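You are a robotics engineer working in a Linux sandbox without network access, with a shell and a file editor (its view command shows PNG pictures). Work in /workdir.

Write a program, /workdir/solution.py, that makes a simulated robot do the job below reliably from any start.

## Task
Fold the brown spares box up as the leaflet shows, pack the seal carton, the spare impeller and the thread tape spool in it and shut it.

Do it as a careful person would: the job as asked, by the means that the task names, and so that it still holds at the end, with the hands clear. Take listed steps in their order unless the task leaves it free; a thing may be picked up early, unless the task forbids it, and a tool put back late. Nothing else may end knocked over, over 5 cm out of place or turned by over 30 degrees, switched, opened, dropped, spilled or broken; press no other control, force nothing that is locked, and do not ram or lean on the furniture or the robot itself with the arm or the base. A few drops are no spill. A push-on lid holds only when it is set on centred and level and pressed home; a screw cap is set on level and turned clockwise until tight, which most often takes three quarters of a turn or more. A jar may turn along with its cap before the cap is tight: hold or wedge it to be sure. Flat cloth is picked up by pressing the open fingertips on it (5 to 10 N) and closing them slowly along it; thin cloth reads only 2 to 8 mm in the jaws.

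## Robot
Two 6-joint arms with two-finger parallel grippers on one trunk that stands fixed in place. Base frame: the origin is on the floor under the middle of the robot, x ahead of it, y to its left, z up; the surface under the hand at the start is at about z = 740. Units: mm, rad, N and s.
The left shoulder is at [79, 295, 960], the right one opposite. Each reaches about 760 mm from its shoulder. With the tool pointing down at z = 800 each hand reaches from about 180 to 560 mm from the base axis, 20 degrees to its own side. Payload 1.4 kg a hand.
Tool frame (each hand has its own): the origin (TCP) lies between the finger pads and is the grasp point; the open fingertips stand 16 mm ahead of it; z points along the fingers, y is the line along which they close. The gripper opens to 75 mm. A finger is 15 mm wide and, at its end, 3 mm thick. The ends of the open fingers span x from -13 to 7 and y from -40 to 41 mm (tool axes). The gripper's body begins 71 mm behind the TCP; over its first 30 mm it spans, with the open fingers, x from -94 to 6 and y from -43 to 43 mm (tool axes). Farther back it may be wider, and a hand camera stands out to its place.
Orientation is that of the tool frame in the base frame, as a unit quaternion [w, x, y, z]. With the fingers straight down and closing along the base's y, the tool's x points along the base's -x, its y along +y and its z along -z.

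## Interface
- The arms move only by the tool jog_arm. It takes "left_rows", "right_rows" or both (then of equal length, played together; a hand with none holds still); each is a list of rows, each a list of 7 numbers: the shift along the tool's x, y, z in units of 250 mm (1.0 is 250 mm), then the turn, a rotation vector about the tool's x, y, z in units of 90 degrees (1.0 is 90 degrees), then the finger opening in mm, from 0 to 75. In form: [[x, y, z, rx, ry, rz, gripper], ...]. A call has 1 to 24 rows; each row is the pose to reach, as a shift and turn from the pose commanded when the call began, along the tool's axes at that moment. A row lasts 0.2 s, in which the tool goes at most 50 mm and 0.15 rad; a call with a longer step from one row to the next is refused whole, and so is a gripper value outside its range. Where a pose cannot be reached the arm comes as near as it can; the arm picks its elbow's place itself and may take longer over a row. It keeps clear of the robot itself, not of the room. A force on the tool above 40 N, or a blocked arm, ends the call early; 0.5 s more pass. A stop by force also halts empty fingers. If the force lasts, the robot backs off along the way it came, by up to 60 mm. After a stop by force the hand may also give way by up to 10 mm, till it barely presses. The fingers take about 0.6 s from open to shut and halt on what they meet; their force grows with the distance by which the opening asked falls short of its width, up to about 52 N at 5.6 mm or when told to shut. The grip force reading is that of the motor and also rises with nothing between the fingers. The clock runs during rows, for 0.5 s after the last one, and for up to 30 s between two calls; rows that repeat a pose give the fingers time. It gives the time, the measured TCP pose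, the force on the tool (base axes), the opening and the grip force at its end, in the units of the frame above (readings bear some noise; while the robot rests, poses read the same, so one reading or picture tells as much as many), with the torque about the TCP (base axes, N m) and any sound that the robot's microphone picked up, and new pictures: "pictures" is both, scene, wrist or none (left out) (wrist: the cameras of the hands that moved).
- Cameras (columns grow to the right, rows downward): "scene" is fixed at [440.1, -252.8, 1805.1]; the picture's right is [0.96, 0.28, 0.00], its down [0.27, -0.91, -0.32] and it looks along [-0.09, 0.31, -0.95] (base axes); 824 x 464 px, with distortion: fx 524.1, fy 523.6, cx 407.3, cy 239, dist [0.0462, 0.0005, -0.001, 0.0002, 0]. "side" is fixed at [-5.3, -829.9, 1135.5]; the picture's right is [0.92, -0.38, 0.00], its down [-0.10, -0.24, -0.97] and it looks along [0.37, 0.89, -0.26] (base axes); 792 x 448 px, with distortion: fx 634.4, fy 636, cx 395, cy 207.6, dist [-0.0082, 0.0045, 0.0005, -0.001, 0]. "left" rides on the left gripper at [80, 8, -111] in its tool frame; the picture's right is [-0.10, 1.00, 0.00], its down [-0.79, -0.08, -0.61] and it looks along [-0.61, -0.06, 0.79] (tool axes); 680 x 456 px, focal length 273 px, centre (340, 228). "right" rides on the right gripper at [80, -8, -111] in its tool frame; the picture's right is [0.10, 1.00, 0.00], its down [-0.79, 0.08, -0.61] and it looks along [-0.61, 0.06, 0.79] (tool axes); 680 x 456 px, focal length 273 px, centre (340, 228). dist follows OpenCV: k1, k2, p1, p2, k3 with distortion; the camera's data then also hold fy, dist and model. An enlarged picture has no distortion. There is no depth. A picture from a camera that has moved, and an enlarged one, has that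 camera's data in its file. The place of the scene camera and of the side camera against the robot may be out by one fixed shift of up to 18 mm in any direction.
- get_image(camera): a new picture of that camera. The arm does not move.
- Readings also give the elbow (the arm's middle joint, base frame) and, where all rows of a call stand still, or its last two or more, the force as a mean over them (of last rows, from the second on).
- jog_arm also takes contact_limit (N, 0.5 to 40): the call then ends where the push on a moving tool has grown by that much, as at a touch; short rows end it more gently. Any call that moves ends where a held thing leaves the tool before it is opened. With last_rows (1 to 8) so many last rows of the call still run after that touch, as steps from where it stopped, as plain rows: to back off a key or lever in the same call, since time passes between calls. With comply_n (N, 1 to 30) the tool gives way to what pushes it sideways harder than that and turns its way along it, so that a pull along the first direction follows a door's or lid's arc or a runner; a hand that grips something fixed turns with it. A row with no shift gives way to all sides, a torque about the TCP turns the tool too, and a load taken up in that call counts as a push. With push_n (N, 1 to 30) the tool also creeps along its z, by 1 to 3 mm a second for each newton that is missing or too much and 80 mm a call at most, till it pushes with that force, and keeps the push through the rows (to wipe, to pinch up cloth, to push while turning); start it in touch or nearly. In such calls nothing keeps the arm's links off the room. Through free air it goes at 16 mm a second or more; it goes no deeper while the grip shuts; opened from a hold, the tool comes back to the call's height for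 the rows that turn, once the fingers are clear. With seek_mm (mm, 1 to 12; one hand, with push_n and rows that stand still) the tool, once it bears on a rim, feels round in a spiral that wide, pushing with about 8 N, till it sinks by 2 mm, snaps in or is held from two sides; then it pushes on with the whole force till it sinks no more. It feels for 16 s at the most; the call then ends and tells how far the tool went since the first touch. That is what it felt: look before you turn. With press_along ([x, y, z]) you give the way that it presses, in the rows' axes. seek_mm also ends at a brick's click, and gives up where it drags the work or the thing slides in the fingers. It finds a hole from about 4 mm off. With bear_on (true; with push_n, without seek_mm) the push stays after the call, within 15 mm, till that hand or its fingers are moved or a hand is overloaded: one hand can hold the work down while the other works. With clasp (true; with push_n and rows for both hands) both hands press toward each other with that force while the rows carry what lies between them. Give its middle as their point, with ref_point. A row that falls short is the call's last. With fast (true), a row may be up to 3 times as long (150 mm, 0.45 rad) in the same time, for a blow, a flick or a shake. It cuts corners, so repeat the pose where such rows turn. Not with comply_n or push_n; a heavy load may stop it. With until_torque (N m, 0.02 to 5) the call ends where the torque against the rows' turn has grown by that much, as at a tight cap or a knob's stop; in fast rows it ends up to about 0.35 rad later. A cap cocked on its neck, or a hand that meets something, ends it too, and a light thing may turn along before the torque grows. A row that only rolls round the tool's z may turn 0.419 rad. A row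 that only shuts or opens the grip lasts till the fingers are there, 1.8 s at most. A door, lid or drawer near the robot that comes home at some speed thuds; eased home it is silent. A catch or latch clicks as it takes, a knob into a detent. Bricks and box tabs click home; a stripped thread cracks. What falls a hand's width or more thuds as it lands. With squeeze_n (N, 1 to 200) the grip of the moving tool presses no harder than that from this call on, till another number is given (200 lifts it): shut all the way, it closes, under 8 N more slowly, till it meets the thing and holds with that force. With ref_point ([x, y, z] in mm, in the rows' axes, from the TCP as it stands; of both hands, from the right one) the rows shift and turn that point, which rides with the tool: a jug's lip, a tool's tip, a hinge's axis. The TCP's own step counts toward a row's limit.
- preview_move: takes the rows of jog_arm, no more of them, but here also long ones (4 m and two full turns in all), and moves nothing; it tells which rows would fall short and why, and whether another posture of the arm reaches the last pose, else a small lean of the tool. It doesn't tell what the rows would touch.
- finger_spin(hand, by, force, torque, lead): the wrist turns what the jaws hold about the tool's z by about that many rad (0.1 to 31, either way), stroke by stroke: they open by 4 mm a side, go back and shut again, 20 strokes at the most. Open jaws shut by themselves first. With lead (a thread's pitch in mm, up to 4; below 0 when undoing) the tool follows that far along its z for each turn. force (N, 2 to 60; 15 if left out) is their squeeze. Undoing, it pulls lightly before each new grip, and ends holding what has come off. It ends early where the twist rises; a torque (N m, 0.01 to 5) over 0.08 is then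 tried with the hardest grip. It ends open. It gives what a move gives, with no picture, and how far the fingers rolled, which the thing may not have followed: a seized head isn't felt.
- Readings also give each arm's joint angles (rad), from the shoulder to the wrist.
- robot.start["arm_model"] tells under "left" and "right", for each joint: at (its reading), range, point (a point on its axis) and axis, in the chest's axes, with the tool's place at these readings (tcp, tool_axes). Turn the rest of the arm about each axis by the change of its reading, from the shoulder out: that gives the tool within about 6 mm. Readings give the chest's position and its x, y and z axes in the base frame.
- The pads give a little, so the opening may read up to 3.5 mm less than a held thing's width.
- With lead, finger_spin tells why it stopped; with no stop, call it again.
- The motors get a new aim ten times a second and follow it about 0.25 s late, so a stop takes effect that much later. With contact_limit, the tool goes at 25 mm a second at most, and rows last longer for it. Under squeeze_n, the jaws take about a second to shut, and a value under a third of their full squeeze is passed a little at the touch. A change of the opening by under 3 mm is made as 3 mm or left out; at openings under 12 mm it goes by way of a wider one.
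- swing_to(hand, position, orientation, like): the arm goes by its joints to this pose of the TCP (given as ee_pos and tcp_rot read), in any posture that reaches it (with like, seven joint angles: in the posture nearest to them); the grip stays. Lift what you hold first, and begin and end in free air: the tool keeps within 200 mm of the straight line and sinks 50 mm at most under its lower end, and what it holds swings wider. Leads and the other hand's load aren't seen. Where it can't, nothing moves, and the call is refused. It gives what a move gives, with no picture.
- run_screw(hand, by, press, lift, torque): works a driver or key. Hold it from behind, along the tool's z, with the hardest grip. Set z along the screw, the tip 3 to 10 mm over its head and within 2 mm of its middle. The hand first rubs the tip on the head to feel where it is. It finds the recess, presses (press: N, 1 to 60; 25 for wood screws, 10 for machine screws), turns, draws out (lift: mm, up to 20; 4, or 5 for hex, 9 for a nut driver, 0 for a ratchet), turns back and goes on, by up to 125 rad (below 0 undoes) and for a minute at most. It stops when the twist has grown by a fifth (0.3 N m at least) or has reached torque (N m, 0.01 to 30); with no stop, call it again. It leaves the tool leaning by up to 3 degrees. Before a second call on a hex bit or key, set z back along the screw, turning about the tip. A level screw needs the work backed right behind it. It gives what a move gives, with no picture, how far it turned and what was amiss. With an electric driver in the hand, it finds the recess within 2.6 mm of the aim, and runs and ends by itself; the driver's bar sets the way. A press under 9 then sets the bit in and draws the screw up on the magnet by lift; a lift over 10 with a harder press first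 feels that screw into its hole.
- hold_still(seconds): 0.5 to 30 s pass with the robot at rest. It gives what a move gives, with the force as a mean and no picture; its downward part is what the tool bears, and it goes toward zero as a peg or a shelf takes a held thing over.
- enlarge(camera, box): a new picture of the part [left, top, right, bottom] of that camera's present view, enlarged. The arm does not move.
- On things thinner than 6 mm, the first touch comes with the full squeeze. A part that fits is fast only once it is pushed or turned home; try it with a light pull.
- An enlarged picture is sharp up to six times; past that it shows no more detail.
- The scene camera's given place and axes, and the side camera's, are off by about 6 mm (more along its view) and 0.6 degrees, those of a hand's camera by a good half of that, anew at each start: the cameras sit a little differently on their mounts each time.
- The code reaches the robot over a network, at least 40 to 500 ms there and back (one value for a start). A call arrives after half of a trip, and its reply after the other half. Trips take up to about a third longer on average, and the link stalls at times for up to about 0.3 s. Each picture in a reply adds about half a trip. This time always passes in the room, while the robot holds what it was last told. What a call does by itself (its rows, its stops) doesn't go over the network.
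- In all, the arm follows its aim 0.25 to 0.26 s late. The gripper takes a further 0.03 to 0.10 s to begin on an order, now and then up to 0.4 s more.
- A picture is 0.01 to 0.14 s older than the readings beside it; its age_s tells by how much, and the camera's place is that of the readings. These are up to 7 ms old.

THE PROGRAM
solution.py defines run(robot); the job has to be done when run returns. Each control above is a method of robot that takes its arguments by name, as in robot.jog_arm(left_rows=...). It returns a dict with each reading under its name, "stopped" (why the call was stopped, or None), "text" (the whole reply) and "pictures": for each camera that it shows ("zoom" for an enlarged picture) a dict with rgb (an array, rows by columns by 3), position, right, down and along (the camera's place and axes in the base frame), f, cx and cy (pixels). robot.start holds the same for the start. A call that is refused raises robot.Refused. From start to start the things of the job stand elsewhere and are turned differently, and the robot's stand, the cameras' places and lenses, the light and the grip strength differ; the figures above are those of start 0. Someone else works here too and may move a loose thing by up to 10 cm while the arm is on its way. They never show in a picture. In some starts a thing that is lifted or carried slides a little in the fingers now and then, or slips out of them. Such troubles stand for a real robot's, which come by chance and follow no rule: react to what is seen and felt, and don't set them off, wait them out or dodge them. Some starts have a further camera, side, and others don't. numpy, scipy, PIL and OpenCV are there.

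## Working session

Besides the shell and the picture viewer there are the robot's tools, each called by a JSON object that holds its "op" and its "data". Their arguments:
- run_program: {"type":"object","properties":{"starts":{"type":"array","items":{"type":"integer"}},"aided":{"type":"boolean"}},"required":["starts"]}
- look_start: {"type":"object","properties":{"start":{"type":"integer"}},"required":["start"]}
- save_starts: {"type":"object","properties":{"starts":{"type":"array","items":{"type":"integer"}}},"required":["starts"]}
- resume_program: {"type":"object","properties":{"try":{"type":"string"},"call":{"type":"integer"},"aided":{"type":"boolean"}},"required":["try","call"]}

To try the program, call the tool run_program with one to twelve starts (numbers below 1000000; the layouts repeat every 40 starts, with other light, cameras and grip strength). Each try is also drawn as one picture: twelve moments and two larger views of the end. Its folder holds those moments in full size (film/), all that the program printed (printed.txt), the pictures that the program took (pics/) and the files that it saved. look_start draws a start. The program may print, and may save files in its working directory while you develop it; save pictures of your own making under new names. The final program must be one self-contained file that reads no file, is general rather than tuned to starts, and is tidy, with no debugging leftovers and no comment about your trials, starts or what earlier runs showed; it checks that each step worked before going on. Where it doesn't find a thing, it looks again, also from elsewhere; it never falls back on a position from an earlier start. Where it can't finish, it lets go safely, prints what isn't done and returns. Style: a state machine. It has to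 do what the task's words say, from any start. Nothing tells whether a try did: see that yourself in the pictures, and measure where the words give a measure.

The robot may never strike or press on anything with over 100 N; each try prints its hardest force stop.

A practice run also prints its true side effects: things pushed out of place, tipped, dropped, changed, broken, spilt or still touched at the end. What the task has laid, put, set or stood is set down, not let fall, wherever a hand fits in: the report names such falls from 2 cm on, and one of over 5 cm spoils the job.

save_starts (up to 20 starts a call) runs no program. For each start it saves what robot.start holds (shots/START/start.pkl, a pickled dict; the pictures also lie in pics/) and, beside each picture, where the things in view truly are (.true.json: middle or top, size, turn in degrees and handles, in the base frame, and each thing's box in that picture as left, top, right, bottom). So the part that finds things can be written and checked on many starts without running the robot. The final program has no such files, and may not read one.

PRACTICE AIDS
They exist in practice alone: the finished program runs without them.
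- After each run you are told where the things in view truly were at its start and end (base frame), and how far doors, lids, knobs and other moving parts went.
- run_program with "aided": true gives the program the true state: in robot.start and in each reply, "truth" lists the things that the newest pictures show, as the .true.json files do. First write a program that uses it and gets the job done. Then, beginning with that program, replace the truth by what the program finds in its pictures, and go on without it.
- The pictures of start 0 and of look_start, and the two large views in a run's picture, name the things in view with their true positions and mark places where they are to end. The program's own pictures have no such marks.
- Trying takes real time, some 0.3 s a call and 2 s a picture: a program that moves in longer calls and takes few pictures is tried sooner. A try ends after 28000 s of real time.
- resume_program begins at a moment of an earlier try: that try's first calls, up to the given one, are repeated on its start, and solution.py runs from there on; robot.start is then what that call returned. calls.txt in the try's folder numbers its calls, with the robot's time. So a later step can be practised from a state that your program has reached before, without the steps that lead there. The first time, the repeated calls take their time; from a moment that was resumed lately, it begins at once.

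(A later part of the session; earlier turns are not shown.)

```bash
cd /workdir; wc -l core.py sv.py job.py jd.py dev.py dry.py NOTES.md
```

```text
   813 core.py
   220 sv.py
  1162 job.py
    39 jd.py
    79 dev.py
    62 dry.py
    72 NOTES.md
  2447 total
```

```bash
cd /workdir; cat core.py | head -c 29000
```

```text
import re
from contextlib import suppress
from itertools import product

import cv2
import numpy as np
from scipy.ndimage import map_coordinates
from scipy.spatial import cKDTree
from scipy.spatial.transform import Rotation

HANDS = ('left', 'right')
BENCH = 740.0
X, Y, Z = np.eye(3)
rad, deg = np.radians, np.degrees


class Trouble(Exception):
    """A step did not go as planned."""


# ---------------------------------------------------------------- geometry

def unit(v):
    return np.asarray(v, float) / np.linalg.norm(v)


def turn(axis, angle):
    """Rotation about a unit axis by an angle in radians."""
    x, y, z = axis
    c, s = np.cos(angle), np.sin(angle)
    k = 1 - c
    return np.array([[c + x * x * k, x * y * k - z * s, x * z * k + y * s],
                     [y * x * k + z * s, c + y * y * k, y * z * k - x * s],
                     [z * x * k - y * s, z * y * k + x * s, c + z * z * k]])


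def exp_rot(v):
    angle = np.linalg.norm(v)
    return turn(v / angle, angle) if angle > 1e-12 else np.eye(3)


def log_rot(R):
    return cv2.Rodrigues(R)[0].ravel() if np.trace(R) < 2.999 else np.array(
        [R[2, 1] - R[1, 2], R[0, 2] - R[2, 0], R[1, 0] - R[0, 1]]) / 2


def from_quat(q):
    return Rotation.from_quat([*q[1:], q[0]]).as_matrix()


def upright(camera_side, lean=0.0):
    """Fingers down, the hand camera toward camera_side, the hand leaning that way by lean degrees."""
    x = unit(camera_side)
    return turn(np.cross(Z, x), rad(lean)) @ np.array([x, np.cross(x, Z), -Z]).T


def fill(outline, step):
    """Points that cover a polygon and its edges."""
    P = np.array(outline, 'f4')
    grid = np.mgrid[P[:, 0].min():P[:, 0].max():step, P[:, 1].min():P[:, 1].max():step].reshape(2, -1).T
    inside = [p for p in grid if cv2.pointPolygonTest(P, (float(p[0]), float(p[1])), False) > 0]
    rim = [a + (b - a) * t for a, b in zip(P, np.roll(P, -1, 0))
           for t in np.linspace(0, 1, int(np.linalg.norm(b - a) / step) + 2)[1:]]
    return np.array(inside + rim, float)


def shell(low, high, step=10):
    """Points on the faces of a cuboid."""
    axes = [np.linspace(a, b, int((b - a) / step) + 2) for a, b in zip(low, high)]
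    grid = np.stack(np.meshgrid(*axes), -1).reshape(-1, 3)
    return grid[((grid == low) | (grid == high)).any(1)]


def outline_of(points, step=None):
    """The points that stand out when seen from above; with a step, the outermost one of each strip."""
    if step is None:
        return points[cv2.convexHull(points[:, :2].astype('f4'), returnPoints=False).ravel()]
    strips = [(points[points[:, 1 - k] // step == strip], k) for k in (0, 1) for strip in np.unique(points[:, 1 - k] // step)]
    return np.array([strip[end(strip[:, k])] for strip, k in strips for end in (np.argmin, np.argmax)])


# ---------------------------------------------------------------- the box
# Box frame: u to the right, v toward the lid, w up from the bench under the middle of the base.

def both_halves(half):
    return half + [(-u, v) for u, v in half[::-1]]


def flipped(outline, su, sv=1):
    return [(su * u, sv * v) for u, v in outline]


SIDE = [(86.5, -63), (141.2, -63), (141.2, 63), (86.5, 63)]
EAR = [(89.5, 63), (139, 63), (139, 103), (129, 122.5), (89.5, 122.5)]
WING = [(82, 127.5), (92, 129.8), (99.2, 134.8), (110.3, 146.7), (128, 178.3), (128, 218.4), (82, 236.4)]
PANELS = {  # name: parent, a point of the crease, direction away from the crease, outline when flat
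    'base': (None, None, None, both_halves([(86.5, -66.5), (86.5, 66.5)])),
    'R': ('base', (86.5, 0), (1, 0), SIDE),
    'L': ('base', (-86.5, 0), (-1, 0), flipped(SIDE, -1)),
    'RB': ('R', (115, 63), (0, 1), EAR),
    'RF': ('R', (115, -63), (0, -1), flipped(EAR, 1, -1)),
    'LB': ('L', (-115, 63), (0, 1), flipped(EAR, -1)),
    'LF': ('L', (-115, -63), (0, -1), flipped(EAR, -1, -1)),
    'F': ('base', (0, -66.5), (0, -1), both_halves([(86.5, -66.5), (86.5, -121.5)])),
    'T': ('F', (0, -121.5), (0, -1), both_halves([(84, -121.5), (82, -128.4)])),
    'I': ('T', (0, -128.4), (0, -1),
          both_halves([(82.5, -128.4), (80, -181), (66, -181), (66, -184), (29, -184), (29, -181)])),
    'B': ('base', (0, 66.5), (0, 1), both_halves([(86, 66.5), (86, 121.6)])),
    'lid': ('B', (0, 121.6), (0, 1), both_halves([(82, 121.6), (82, 244.5)])),
    'flap': ('lid', (0, 244.5), (0, 1), both_halves([(75.8, 244.5), (64.3, 290.6)])),
    'RW': ('lid', (82, 198), (1, 0), WING),
    'LW': ('lid', (-82, 198), (-1, 0), flipped(WING, -1)),
}
NAMES = list(PANELS)
CARD = 3.0


def panel_poses(angles):
    """Rotation and shift of every panel in the box frame for crease angles in degrees."""
    poses = {'base': (np.eye(3), np.zeros(3))}
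    for name in NAMES[1:]:
        parent, point, out, _ = PANELS[name]
        R = turn((out[1], -out[0], 0), rad(angles.get(name, 0)))
        point = np.array([*point, CARD / 2])
        R0, t0 = poses[parent]
        poses[name] = R0 @ R, R0 @ (point - R @ point) + t0
    return poses


def rim_samples(outline, step=5):
    """Points along an outline with their outward normals."""
    P = np.array(outline, float)
    Q = np.roll(P, -1, 0)
    sense = np.sign(np.sum(P[:, 0] * Q[:, 1] - P[:, 1] * Q[:, 0]))
    rows = []
    for a, b in zip(P, Q):
        length = np.linalg.norm(b - a)
        d = (b - a) / length
        if length > 6:
            rows += [[*(a + d * t), sense * d[1], -sense * d[0]]
                     for t in np.linspace(3, length - 3, int(length / step) + 1)]
    return rows


def panel_map():
    """Which panel covers each millimetre of the flat blank."""
    labels = np.zeros((600, 600), 'u1')
    for i, name in enumerate(NAMES):
        cv2.fillPoly(labels, [np.round((np.array(PANELS[name][3]) + 300) * 8).astype('i4')], i + 1, shift=3)
    return labels


RIM = np.array([[i, *row] for i, name in enumerate(NAMES) for row in rim_samples(PANELS[name][3])])
FACES = {name: np.insert(fill(PANELS[name][3], 5), 2, CARD / 2, axis=1) for name in NAMES}
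LABELS = panel_map()


def panel_points(angles, names=NAMES):
    return np.vstack([FACES[name] @ R.T + t for name, (R, t) in panel_poses(angles).items() if name in names])


def first_hit(poses, eye, rays):
    """Index of the first panel that each ray meets, or -1; all in the box frame."""
    depth, which = np.full(len(rays), np.inf), np.full(len(rays), -1)
    for i, (R, t) in enumerate(poses.values()):
        e, d = R.T @ (eye - t), rays @ R
        ends = np.clip((np.array([[0], [CARD]]) - e[2]) / (d[:, 2] + 1e-12), 0, 6)
        s = np.linspace(*ends, 7)
        cell = np.clip(e[:2] + s[..., None] * d[:, :2] + 300.5, 0, 599).astype(int)
        s = np.where((LABELS[cell[..., 1], cell[..., 0]] == i + 1) & (ends[0] != ends[1]), s, np.inf).min(0)
        which[s < depth], depth = i, np.minimum(s, depth)
    return which


# ---------------------------------------------------------------- the arms

TIP = 16.0                                                    # the fingertips ahead of the TCP
STIFFNESS = np.array([80, 80, 80, 10, 10, 10.])               # N m / rad
FRICTION = np.array([4.3, 10.4, 7.9, 7.4, 7, 6.7]) * 1e-3     # rad that a moving joint trails
BACKLASH = np.array([2.5, 0.8, 0, 0, 0, 0]) * 1e-3            # rad that a link trails its motor
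FLEX = np.array([1.2, 1.8, 0.8, 4, 4, 4]) * 1e-3              # rad / N m between motor and link
JOINTS = [0, 1, 3, 4, 5, 6]
LINKS = (34, 36, 30, 38)                                      # radii of the links from the wrist to the upper arm
KEPT_CLEAR = (34, 46, 54, 60)                                 # and what the robot keeps clear round them

FINGER = fill([(6, 16), (-5, 16), (-47, -27), (-67, -39), (-95, -47), (-95, -54), (6, -54)], 6)
FINGER_THICKNESS = np.interp(-FINGER[:, 1], [-16, 10, 53], [2, 7, 23])
HAND_BODY = np.vstack([
    shell([-95, -42, -85], [8, 42, -54], 14), shell([75, -22, -133], [103, 22, -103], 14),
    shell([-20, -8, -128], [75, 8, -114], 16),
    [(-43 + 30 * np.cos(a), 30 * np.sin(a), z) for a in np.arange(0, 6.2, .52) for z in range(-150, -84, 16)]])
BALL = np.array([[np.sqrt(1 - z * z) * np.cos(2.4 * i), np.sqrt(1 - z * z) * np.sin(2.4 * i), z]
                 for i, z in enumerate(np.linspace(-.96, .96, 24))])


def other(hand):
    return HANDS[hand == 'left']


def hand_points(gap):
    """The hand's surface in the tool frame."""
    fingers = [np.c_[FINGER[:, 0], side * (gap / 2 + k * FINGER_THICKNESS), FINGER[:, 1]]
               for side in (-1, 1) for k in (0, 1)]
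    return np.vstack(fingers + [HAND_BODY])


def trunk_distance(points):
    """How far points lie from the robot's trunk and its shelf."""
    x, z = points[..., 0], points[..., 2]
    return np.minimum(np.hypot(np.maximum(x - 150, 0), np.maximum(np.abs(z - 842) - 23, 0)), np.where(z < 820, x - 70, 99))


class Chain:
    """Kinematics of one arm."""

    def __init__(self, start, hand):
        model, chest = start['arm_model'][hand], np.array(start['chest position'])
        self.q0 = np.array(model['at'])[JOINTS]
        self.low, self.high = np.array(model['range'])[JOINTS].T
        self.points = np.array(model['point'])[JOINTS] + chest
        self.axes = [unit(a) for a in np.array(model['axis'])[JOINTS]]
        self.p0 = np.array(model['tcp']) + chest
        self.R0 = Rotation.from_matrix(np.array(model['tool_axes']).T).as_matrix()
        p, _, points, axes = self.links(np.array([0, 0, 0, 0, np.pi / 2, 0]))      # the arm stretched straight up
        self.foot, self.sign = points[0], np.sign(axes[0, 2])
        self.shoulder, self.upper, self.fore = np.diff(points[:4, 2] + 1j * points[:4, 0])
        self.wrist_length = points[4, 2] - points[3, 2]
        self.hand_length = np.array([p[0] - points[5, 0], 0, p[2] + TIP - points[4, 2]])

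    def links(self, q):
        """The TCP's place and orientation, and the joints' places and axes."""
        R, t, points, axes = np.eye(3), np.zeros(3), [], []
        for point, axis, angle in zip(self.points, self.axes, q - self.q0):
            points.append(R @ point + t)
            axes.append(R @ axis)
            R = R @ turn(axis, angle)
            t = points[-1] - R @ point
        return R @ self.p0 + t, R @ self.R0, np.array(points), np.array(axes)

    def tip(self, q):
        p, R = self.links(q)[:2]
        return p + TIP * R[:, 2], R

    def inverse(self, tip, R, offsets=0):
        """Joint angles that put the fingertips there, and how far they stay from their limits; takes stacks, too."""
        x, z = R[..., 0], R[..., 2]
        wrist = tip - R @ self.hand_length - self.foot
        heading = np.arctan2(wrist[..., 1], wrist[..., 0])
        ahead = np.stack([np.cos(heading), np.sin(heading), 0 * heading], -1)
        normal = np.cross(Z, ahead)
        pitch = np.arctan2((z * ahead).sum(-1), z[..., 2]) % (2 * np.pi)
        fifth = np.cross(normal, z)
        roll = np.arctan2((x * np.cross(z, fifth)).sum(-1), (x * fifth).sum(-1))
        end = wrist[..., 2] + 1j * (wrist * ahead).sum(-1) - self.shoulder - self.wrist_length * np.exp(1j * pitch)
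        upper, fore = abs(self.upper), abs(self.fore)
        cosine = (abs(end) ** 2 - upper ** 2 - fore ** 2) / (2 * upper * fore)
        elbow = np.arccos(np.clip(cosine, -1, 1)) - np.angle(self.fore / self.upper)
        lift = np.angle(end / (self.upper + self.fore * np.exp(1j * elbow)))
        side = np.arcsin(np.clip((z * normal).sum(-1), -1, 1))
        q = np.stack([self.sign * heading, lift, elbow, pitch - lift - elbow,
                      np.pi / 2 - self.sign * side, self.sign * roll], -1)
        room = np.minimum(q - offsets - self.low, self.high - q + offsets) * [1.5, 1.5, 1.5, 1.5, 1.5, 2.5]
        return q, np.minimum(room.min(-1), 2 * (0.995 - abs(cosine)))

    def solve(self, tip, R, margin=0.0):
        q, room = self.inverse(tip, R)
        return q if room > margin else None

    def torques(self, q, force, at):
        """Joint torques of gravity, and those that make the point `at` push with `force`."""
        p, R, points, axes = self.links(q)
        centres = np.vstack([(points[1:5] + points[2:6]) / 2, p + R @ [-30, 0, -100]])
        weights = 9.81 * np.array([1.4, 1.0, .45, .4, .9])
        gravity = [0] + [-np.cross(axes[j], weights[j - 1:] @ (centres[j - 1:] - points[j]))[2] for j in range(1, 6)]
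        return np.array(gravity) / 1000, np.cross(axes, at - points) @ force / 1000

    def surface(self, q, gap, radii=LINKS[:3]):
        """Points on the hand and on the links behind it."""
        p, R, points, _ = self.links(q)
        out = [hand_points(gap) @ R.T + p]
        for a, b, radius in zip(points[::-1], points[-2::-1], radii):
            out += [a + (b - a) * t + radius * BALL for t in np.linspace(0, 1, int(np.linalg.norm(b - a) / 30) + 2)]
        return np.vstack(out)


class Arm:
    """What one arm was last told and what it reads."""

    def __init__(self, start, hand):
        self.hand, self.chain = hand, Chain(start, hand)
        self.sense = np.zeros(6)        # the way in which each joint last moved
        self.trim = np.zeros(6)         # what it was found to stay short of its command, beyond its friction
        self.load = None                # points on the part that it carries, in the tool frame
        self.read(start)
        self.rest()

    def read(self, reply):
        self.q = np.array(reply[self.hand + '_joint angles'])[JOINTS]
        self.pose = np.array(reply[self.hand + '_ee_pos']), from_quat(reply[self.hand + '_tcp_rot'])
        self.gap = reply[self.hand + '_finger_gap']
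        self.squeeze = reply[self.hand + '_gripper_force']
        self.felt = np.array(reply[self.hand + '_wrist_force'])
        self.moment = np.array(reply[self.hand + '_moment'])

    def rest(self):
        """The command is about the pose that was read, as at the start and after a stop."""
        self.command, self.exact, self.grip = self.pose, False, self.gap if self.load is None else 0
        self.aim, self.force = None, np.zeros(3)

    def bend(self, q, force, at):
        """What the links turn beyond their motors, and what the motors give way to the force."""
        gravity, load = self.chain.torques(q, force, at)
        return FLEX * (gravity - [0, 8, -5, -1, 0, 0] - load) - BACKLASH * self.sense, load / STIFFNESS


# ---------------------------------------------------------------- pictures

class View:
    """One picture with its camera's data."""

    def __init__(self, picture, camera):
        self.camera, self.rgb = camera, picture['rgb']
        axes = np.array([picture['right'], picture['down'], picture['along']], float)
        self.axes, self.place = Rotation.from_matrix(axes).as_matrix(), np.array(picture['position'], float)
        self.focal = np.array([picture['f'], picture.get('fy', picture['f'])])
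        self.centre = np.array([picture['cx'], picture['cy']]) - 0.5
        self.lens = picture.get('dist')
        smooth = cv2.GaussianBlur(self.rgb.astype('f4'), (0, 0), 0.8)
        self.brown = smooth[..., 0] - smooth[..., 2]
        tint = np.log(smooth + 6)
        self.red, self.light, self.blue = tint[..., 0] - tint[..., 1], tint[..., 1], tint[..., 2] - tint[..., 1]
        self.card = np.where(self.red < .45, np.clip((self.red - self.blue - .26) / .08, -1, 1), -1)
        self.hidden = np.zeros(self.rgb.shape[:2], 'u1')

    def pixels(self, points, place, axes):
        d = (points - place) @ axes.T
        ab = d[..., :2] / np.maximum(d[..., 2:], 1)
        if self.lens is not None:
            k, r2, a, b = self.lens, (ab ** 2).sum(-1, keepdims=True), ab[..., :1], ab[..., 1:]
            ab = ab * (1 + k[0] * r2 + k[1] * r2 * r2) + np.concatenate(
                [2 * k[2] * a * b + k[3] * (r2 + 2 * a * a), k[2] * (r2 + 2 * b * b) + 2 * k[3] * a * b], -1)
        return ab * self.focal + self.centre

    def hide(self, points, place, axes, radius):
        """Marks what balls about these points cover."""
        depth = (points - place) @ axes[2]
        near = depth > 20
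        for (u, v), d in zip(self.pixels(points[near], place, axes).clip(-9e3, 9e3), depth[near]):
            cv2.circle(self.hidden, (int(u), int(v)), int(self.focal[0] * radius / d) + 2, 1, -1)

    def hide_hull(self, points, place, axes):
        hull = cv2.convexHull(self.pixels(points, place, axes).clip(-3e3, 3e3).astype('i4'))
        cv2.fillConvexPoly(self.hidden, hull, 1)
        cv2.polylines(self.hidden, [hull], True, 1, 12)

    def on_plane(self, pixels, height, place, axes):
        """Where the rays through these pixels meet a level plane."""
        ab = (np.asarray(pixels, float) - self.centre) / self.focal
        if self.lens is not None:
            ab = ab / (1 + self.lens[0] * (ab ** 2).sum(-1, keepdims=True) / (1 + 2 * self.lens[0] * (ab ** 2).sum(-1, keepdims=True)))
        rays = ab @ axes[:2] + axes[2]
        return place + rays * (height - place[2]) / np.minimum(rays[..., 2:], -1e-3)

    def match(self, evidence, inside, outside, near, reach, steps, place, axes):
        """The place (x, y, yaw) within reach of `near` at which points inside and outside a thing best suit a picture of evidence."""
        evidence = np.pad(np.where(self.hidden, 0, evidence), 1)
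        points, signs = np.vstack([inside, outside]), np.r_[np.ones(len(inside)), -np.ones(len(outside))]
        for step in steps:
            shifts = np.stack(np.meshgrid(*[np.arange(-r, r + 1, step) for r in reach[:2]], 0), -1).reshape(-1, 1, 3) + [*near[:2], BENCH]
            yaws, scores = near[2] + np.arange(-reach[2], reach[2] + 1e-3, step / 150), []
            for yaw in yaws:
                u, v = np.clip(self.pixels(points @ turn(Z, yaw).T + shifts, place, axes) + 1.5, 0, np.array(evidence.shape[::-1]) - 1).astype(int).T
                scores.append(signs @ evidence[v, u] / len(signs))
            i, j = np.unravel_index(np.argmax(scores), np.shape(scores))
            near, reach = np.array([*shifts[j, 0, :2], yaws[i]]), (step, step, step / 150)
        return near

    def seek(self, pixels, normals, reach):
        """How far along each normal the card ends, and how sharply."""
        steps = np.arange(-reach - 2, reach + 3)
        where = (pixels[:, None] + steps[None, :, None] * normals[:, None]).transpose(2, 0, 1)[::-1]
        along = (normals * [1, -1]).T[:, :, None]
        brown = np.mean([map_coordinates(self.brown, where + k * along, order=1, mode='nearest') for k in (-4, -2, 0, 2, 4)], 0)
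        fall = brown[:, :-2] - brown[:, 2:]
        fall[map_coordinates(self.hidden, where, order=0, mode='nearest')[:, 1:-1] > 0] = 0
        beyond = np.mean([map_coordinates(self.card, where + k * normals.T[::-1, :, None], order=1, mode='nearest') for k in (3, 5, 7)], 0)
        steps = steps[1:-1]
        best = (fall * np.interp(beyond[:, 1:-1], [0, .9], [1, .2]) * np.exp(-.35 * (steps / reach) ** 2))[:, 1:-1].argmax(1) + 1
        a, b, c = (fall[np.arange(len(fall)), best + k] for k in (-1, 0, 1))
        return steps[best] + np.clip(.5 * (a - c) / np.minimum(a - 2 * b + c, -1e-6), -.5, .5), b

    def finger_apex(self, near):
        """The end of the dark finger that is expected at this pixel, or None."""
        x, y = int(near[0]) - 25, int(near[1]) - 20
        patch = cv2.GaussianBlur(self.rgb[y:y + 60, x:x + 50].astype('f4'), (0, 0), .6)
        patch = cv2.resize(patch, None, fx=4, fy=4, interpolation=cv2.INTER_CUBIC).max(2)
        dark, bright = np.percentile(patch[-40:], 15), np.percentile(patch[:60], 30)
        mask = cv2.morphologyEx((patch < (dark + bright) / 2).astype('u1'), cv2.MORPH_OPEN, np.ones((7, 7)))
        count, labels, stats, _ = cv2.connectedComponentsWithStats(mask)
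        if count < 2 or bright < 1.5 * dark:
            return None
        rows, columns = np.nonzero(labels == 1 + np.argmax(stats[1:, 4]))
        top = rows.min()
        if top < 6:
            return None
        return np.array([x + (columns[rows < top + 8].mean() + .5) / 4 - 1, y + (top + .5) / 4 - 1])


class Belief:
    """A Kalman filter for the joints' offsets, the cameras' mounts, the box's place and its creases' angles."""

    OFFSET = {'left': slice(0, 6), 'right': slice(6, 12)}
    PLAY = {'left': slice(12, 18), 'right': slice(18, 24)}
    MOUNT = {'left': slice(24, 30), 'right': slice(30, 36), 'scene': slice(36, 42)}
    BOX = slice(42, 45)
    CREASE = {name: 45 + i for i, name in enumerate(NAMES[1:])}
    SLACK = np.r_[[.008] * 12, [0] * 12, [1.5, 1.5, 1.5, .004, .004, .004] * 3, 4, 4, .015, [2] * 14]    # for doubt in the model
    CREEP = np.r_[[0] * 45, [.5] * 14]
    APEXES = np.array([[5.7, -39.55, 16.5], [5.7, 39.55, 16.5]])

    def __init__(self):
        offsets, mount = rad([1.2, 1.2, 1.2, 2.2, 2, 2.2]), [3, 3, 4.5, .007, .007, .007]
        self.x = np.zeros(59)
        self.P = np.diag(np.r_[offsets, offsets, [1e-4] * 12, mount, mount, [12, 12, 14, .011, .011, .011],
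                               [300, 300, 3], [.1] * 14] ** 2)

    def renew(self, index, value, spread):
        """Forgets what was known about some entries."""
        self.x[index] = value
        self.P[index, :] = 0
        self.P[:, index] = 0
        index = np.arange(len(self.x))[index]
        self.P[index, index] = np.square(spread)

    def expect(self, spread=8, **angles):
        for name, angle in angles.items():
            self.renew(self.CREASE[name], angle, spread)

    def box_nudged(self, shift=6, angle=2):
        self.P[self.BOX, self.BOX] += np.diag([shift, shift, rad(angle)]) ** 2

    def offsets(self, hand, x=None):
        x = self.x if x is None else x
        return x[self.OFFSET[hand]] + x[self.PLAY[hand]]

    def box(self, x=None):
        bx, by, yaw = (self.x if x is None else x)[self.BOX]
        return turn(Z, yaw), np.array([bx, by, BENCH])

    def angles(self, x=None):
        x = self.x if x is None else x
        return {name: x[i] for name, i in self.CREASE.items()}

    def spread(self, name):
        return np.sqrt(self.P[self.CREASE[name], self.CREASE[name]])

    def camera(self, view, x=None):
        """The true place and axes of a view's camera."""
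        x = self.x if x is None else x
        mount = x[self.MOUNT[view.camera]]
        if view.camera == 'scene':
            return view.place + mount[:3], view.axes @ exp_rot(mount[3:]).T
        p, R = view.chain.links(view.q + self.offsets(view.camera, x))[:2]
        return p + R @ (view.mount + mount[:3]), view.mount_axes @ (R @ exp_rot(mount[3:])).T

    def jacobian(self, measure, x, entries):
        base, J = measure(x), None
        for i in entries:
            moved = x.copy()
            step = 1e-3 * np.sqrt(self.P[i, i]) + 1e-7
            moved[i] += step
            J = np.zeros((len(base), len(x))) if J is None else J
            J[:, i] = (measure(moved) - base) / step
        return base, J

    def posterior(self, J, weights, P):
        return np.linalg.solve(np.eye(len(P)) + P @ (J.T * weights) @ J, P)

    def update(self, measure, seen, noise, entries, gate=4):
        """Takes in a measurement unless it is too unlikely."""
        base, J = self.jacobian(measure, self.x, entries)
        error = seen - base
        if error @ np.linalg.solve(J @ self.P @ J.T + noise ** 2 * np.eye(len(error)), error) > gate ** 2:
            return False
        self.P = self.posterior(J, noise ** -2, self.P)
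        self.x = self.x + self.P @ J.T @ error / noise ** 2
        return True

    def see_fingers(self, view):
        """The open fingertips show how the camera sits on the hand."""
        index = self.MOUNT[view.camera]

        def measure(x):
            return view.pixels(self.APEXES, view.mount + x[index][:3], view.mount_axes @ exp_rot(x[index][3:]).T).ravel()

        seen = [view.finger_apex(near) for near in measure(self.x).reshape(2, 2)]
        return all(s is not None for s in seen) and self.update(
            measure, np.ravel(seen), 0.8, range(index.start, index.stop))

    def rim_pixels(self, view, x, panel, points):
        Rb, tb = self.box(x)
        poses = list(panel_poses(self.angles(x)).values())
        R, t = np.array([p[0] for p in poses])[panel], np.array([p[1] for p in poses])[panel]
        return view.pixels((np.einsum('nij,nj->ni', R, points) + t) @ Rb.T + tb, *self.camera(view, x))

    def silhouette(self, view, x):
        """Rim points at which the card should stand against something else, with their picture normals."""
        (Rb, tb), (place, axes), poses = self.box(x), self.camera(view, x), panel_poses(self.angles(x))
        eye, panel = Rb.T @ (place - tb), RIM[:, 0].astype(int)
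        R, t = (np.array([p[k] for p in poses.values()])[panel] for k in (0, 1))
        out, up = np.einsum('nij,nj->ni', R[:, :, :2], RIM[:, 3:]), R[:, :, 2]
        rays = np.einsum('nij,nj->ni', R[:, :, :2], RIM[:, 1:3]) + t + up * CARD / 2 - eye
        face = np.where((rays * out).sum(1) * (rays * up).sum(1) < 0, 1, -1)[:, None]
        points, rays = np.c_[RIM[:, 1:3], (1 + face) * CARD / 2], rays + face * up * CARD / 2
        across, depth = np.cross(rays, np.cross(out, up)), rays @ Rb.T @ axes[2]
        across *= (np.sign((across * (out + face * up)).sum(1)) * np.maximum(depth / view.focal[0], .6)
                   / (np.linalg.norm(across, axis=1) + 1e-9))[:, None]
        pixels, beside = (view.pixels((eye + r) @ Rb.T + tb, place, axes) for r in (rays, rays + across))
        along = view.pixels((eye + rays + np.cross(out, up)) @ Rb.T + tb, place, axes) - pixels
        normals = along[:, ::-1] * [1, -1] / (np.linalg.norm(along, axis=1, keepdims=True) + 1e-9)
        normals *= np.sign((normals * (beside - pixels)).sum(1))[:, None]
        keep = (depth > 30) & (np.linalg.norm(along, axis=1) * depth > .3 * view.focal[0]) & (pixels > 6).all(1) & (pixels < np.array(view.hidden.shape[::-1]) - 7).all(1)
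        keep[keep] = view.hidden[tuple(pixels[keep].astype(int).T[::-1])] == 0
        for k, wanted in ((-2, panel), (2.5, -1), (5, -1)):
            keep[keep] = first_hit(poses, eye, (rays + k * across)[keep]) == np.broadcast_to(wanted, keep.shape)[keep]
        return panel[keep], points[keep], pixels[keep], normals[keep]

    def see_box(self, view):
        """Fits the card's outline to a picture; gives the share of the outline that was found."""
        parts = [self.MOUNT[view.camera], self.BOX]
        if view.camera in HANDS:
            parts += [self.OFFSET[view.camera], self.PLAY[view.camera]]
        entries = [i for s in parts for i in range(s.start, s.stop)] + list(self.CREASE.values())
        x, widest, loose = self.x, None, self.P + np.diag(self.SLACK ** 2)
        for reach in (40, 25, 14, 8, 5, 3, 3):
            panel, points, pixels, normals = self.silhouette(view, x)
            if len(panel) < 15:
                return 0
            J = self.jacobian(lambda y: (self.rim_pixels(view, y, panel, points) * normals).sum(1), x, entries)[1]
            widest = widest or max(8, 3 * np.sqrt(np.percentile((J @ loose * J).sum(1), 90)))
            reach = int(min(reach, widest))
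            shift, sharp = view.seek(pixels, normals, reach)
            found = sharp > max(5, .3 * np.percentile(sharp, 70))
            noise, seen, guess = max(reach / 5, .6), shift + J @ (x - self.x), x - self.x
            for width in (4, 2, 1, 1, 1):
                weights = found / (1 + ((seen - J @ guess) / (noise * width)) ** 2) ** 2 / (6 * noise ** 2)
                guess = self.posterior(J, weights, loose) @ J.T @ (weights * seen)
            x = self.x + guess
        good = found & (np.abs(seen - J @ guess) < 2)
        view.fit = panel, pixels, good
        if good.sum() < 25 or good.mean() < .68:
            return 0
        P = self.posterior(J, weights, self.P + np.diag((self.SLACK / 12) ** 2))
        self.x, self.P = self.x + P @ J.T @ (weights * seen), (P + P.T) / 2
        return good.mean()

    def find_box(self, view, reach=(112, 112, rad(38)), steps=(14, 3)):
        """Searches a picture for the box within reach of where it was, then fits its outline."""
        (Rb, tb), (place, axes), poses = self.box(), self.camera(view), panel_poses(self.angles())
        eye, ground = Rb.T @ (place - tb), np.insert(np.moveaxis(np.mgrid[-220:221:11., -260:361:11.], 0, -1), 2, 0, -1)
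        covered = (first_hit(poses, eye, ground.reshape(-1, 3) - eye) >= 0).reshape(ground.shape[:2])
        outside = ground[(cv2.dilate(covered.astype('u1'), np.ones((3, 3))) > 0) & ~covered]
        inside = panel_points(self.angles())
        best = view.match(view.card, inside[::len(inside) // 170], outside, self.x[self.BOX], reach, steps, place, axes)
        before = self.x.copy(), self.P.copy()
        self.renew(self.BOX, best, [8, 8, rad(2.5)])
        found = self.see_box(view)
        if not found:
            self.x, self.P = before
        return found

    def explain(self, view, guesses=({},), enough=.94):
        """Takes that guess of crease angles with which the box best suits a picture; searches for the b
```

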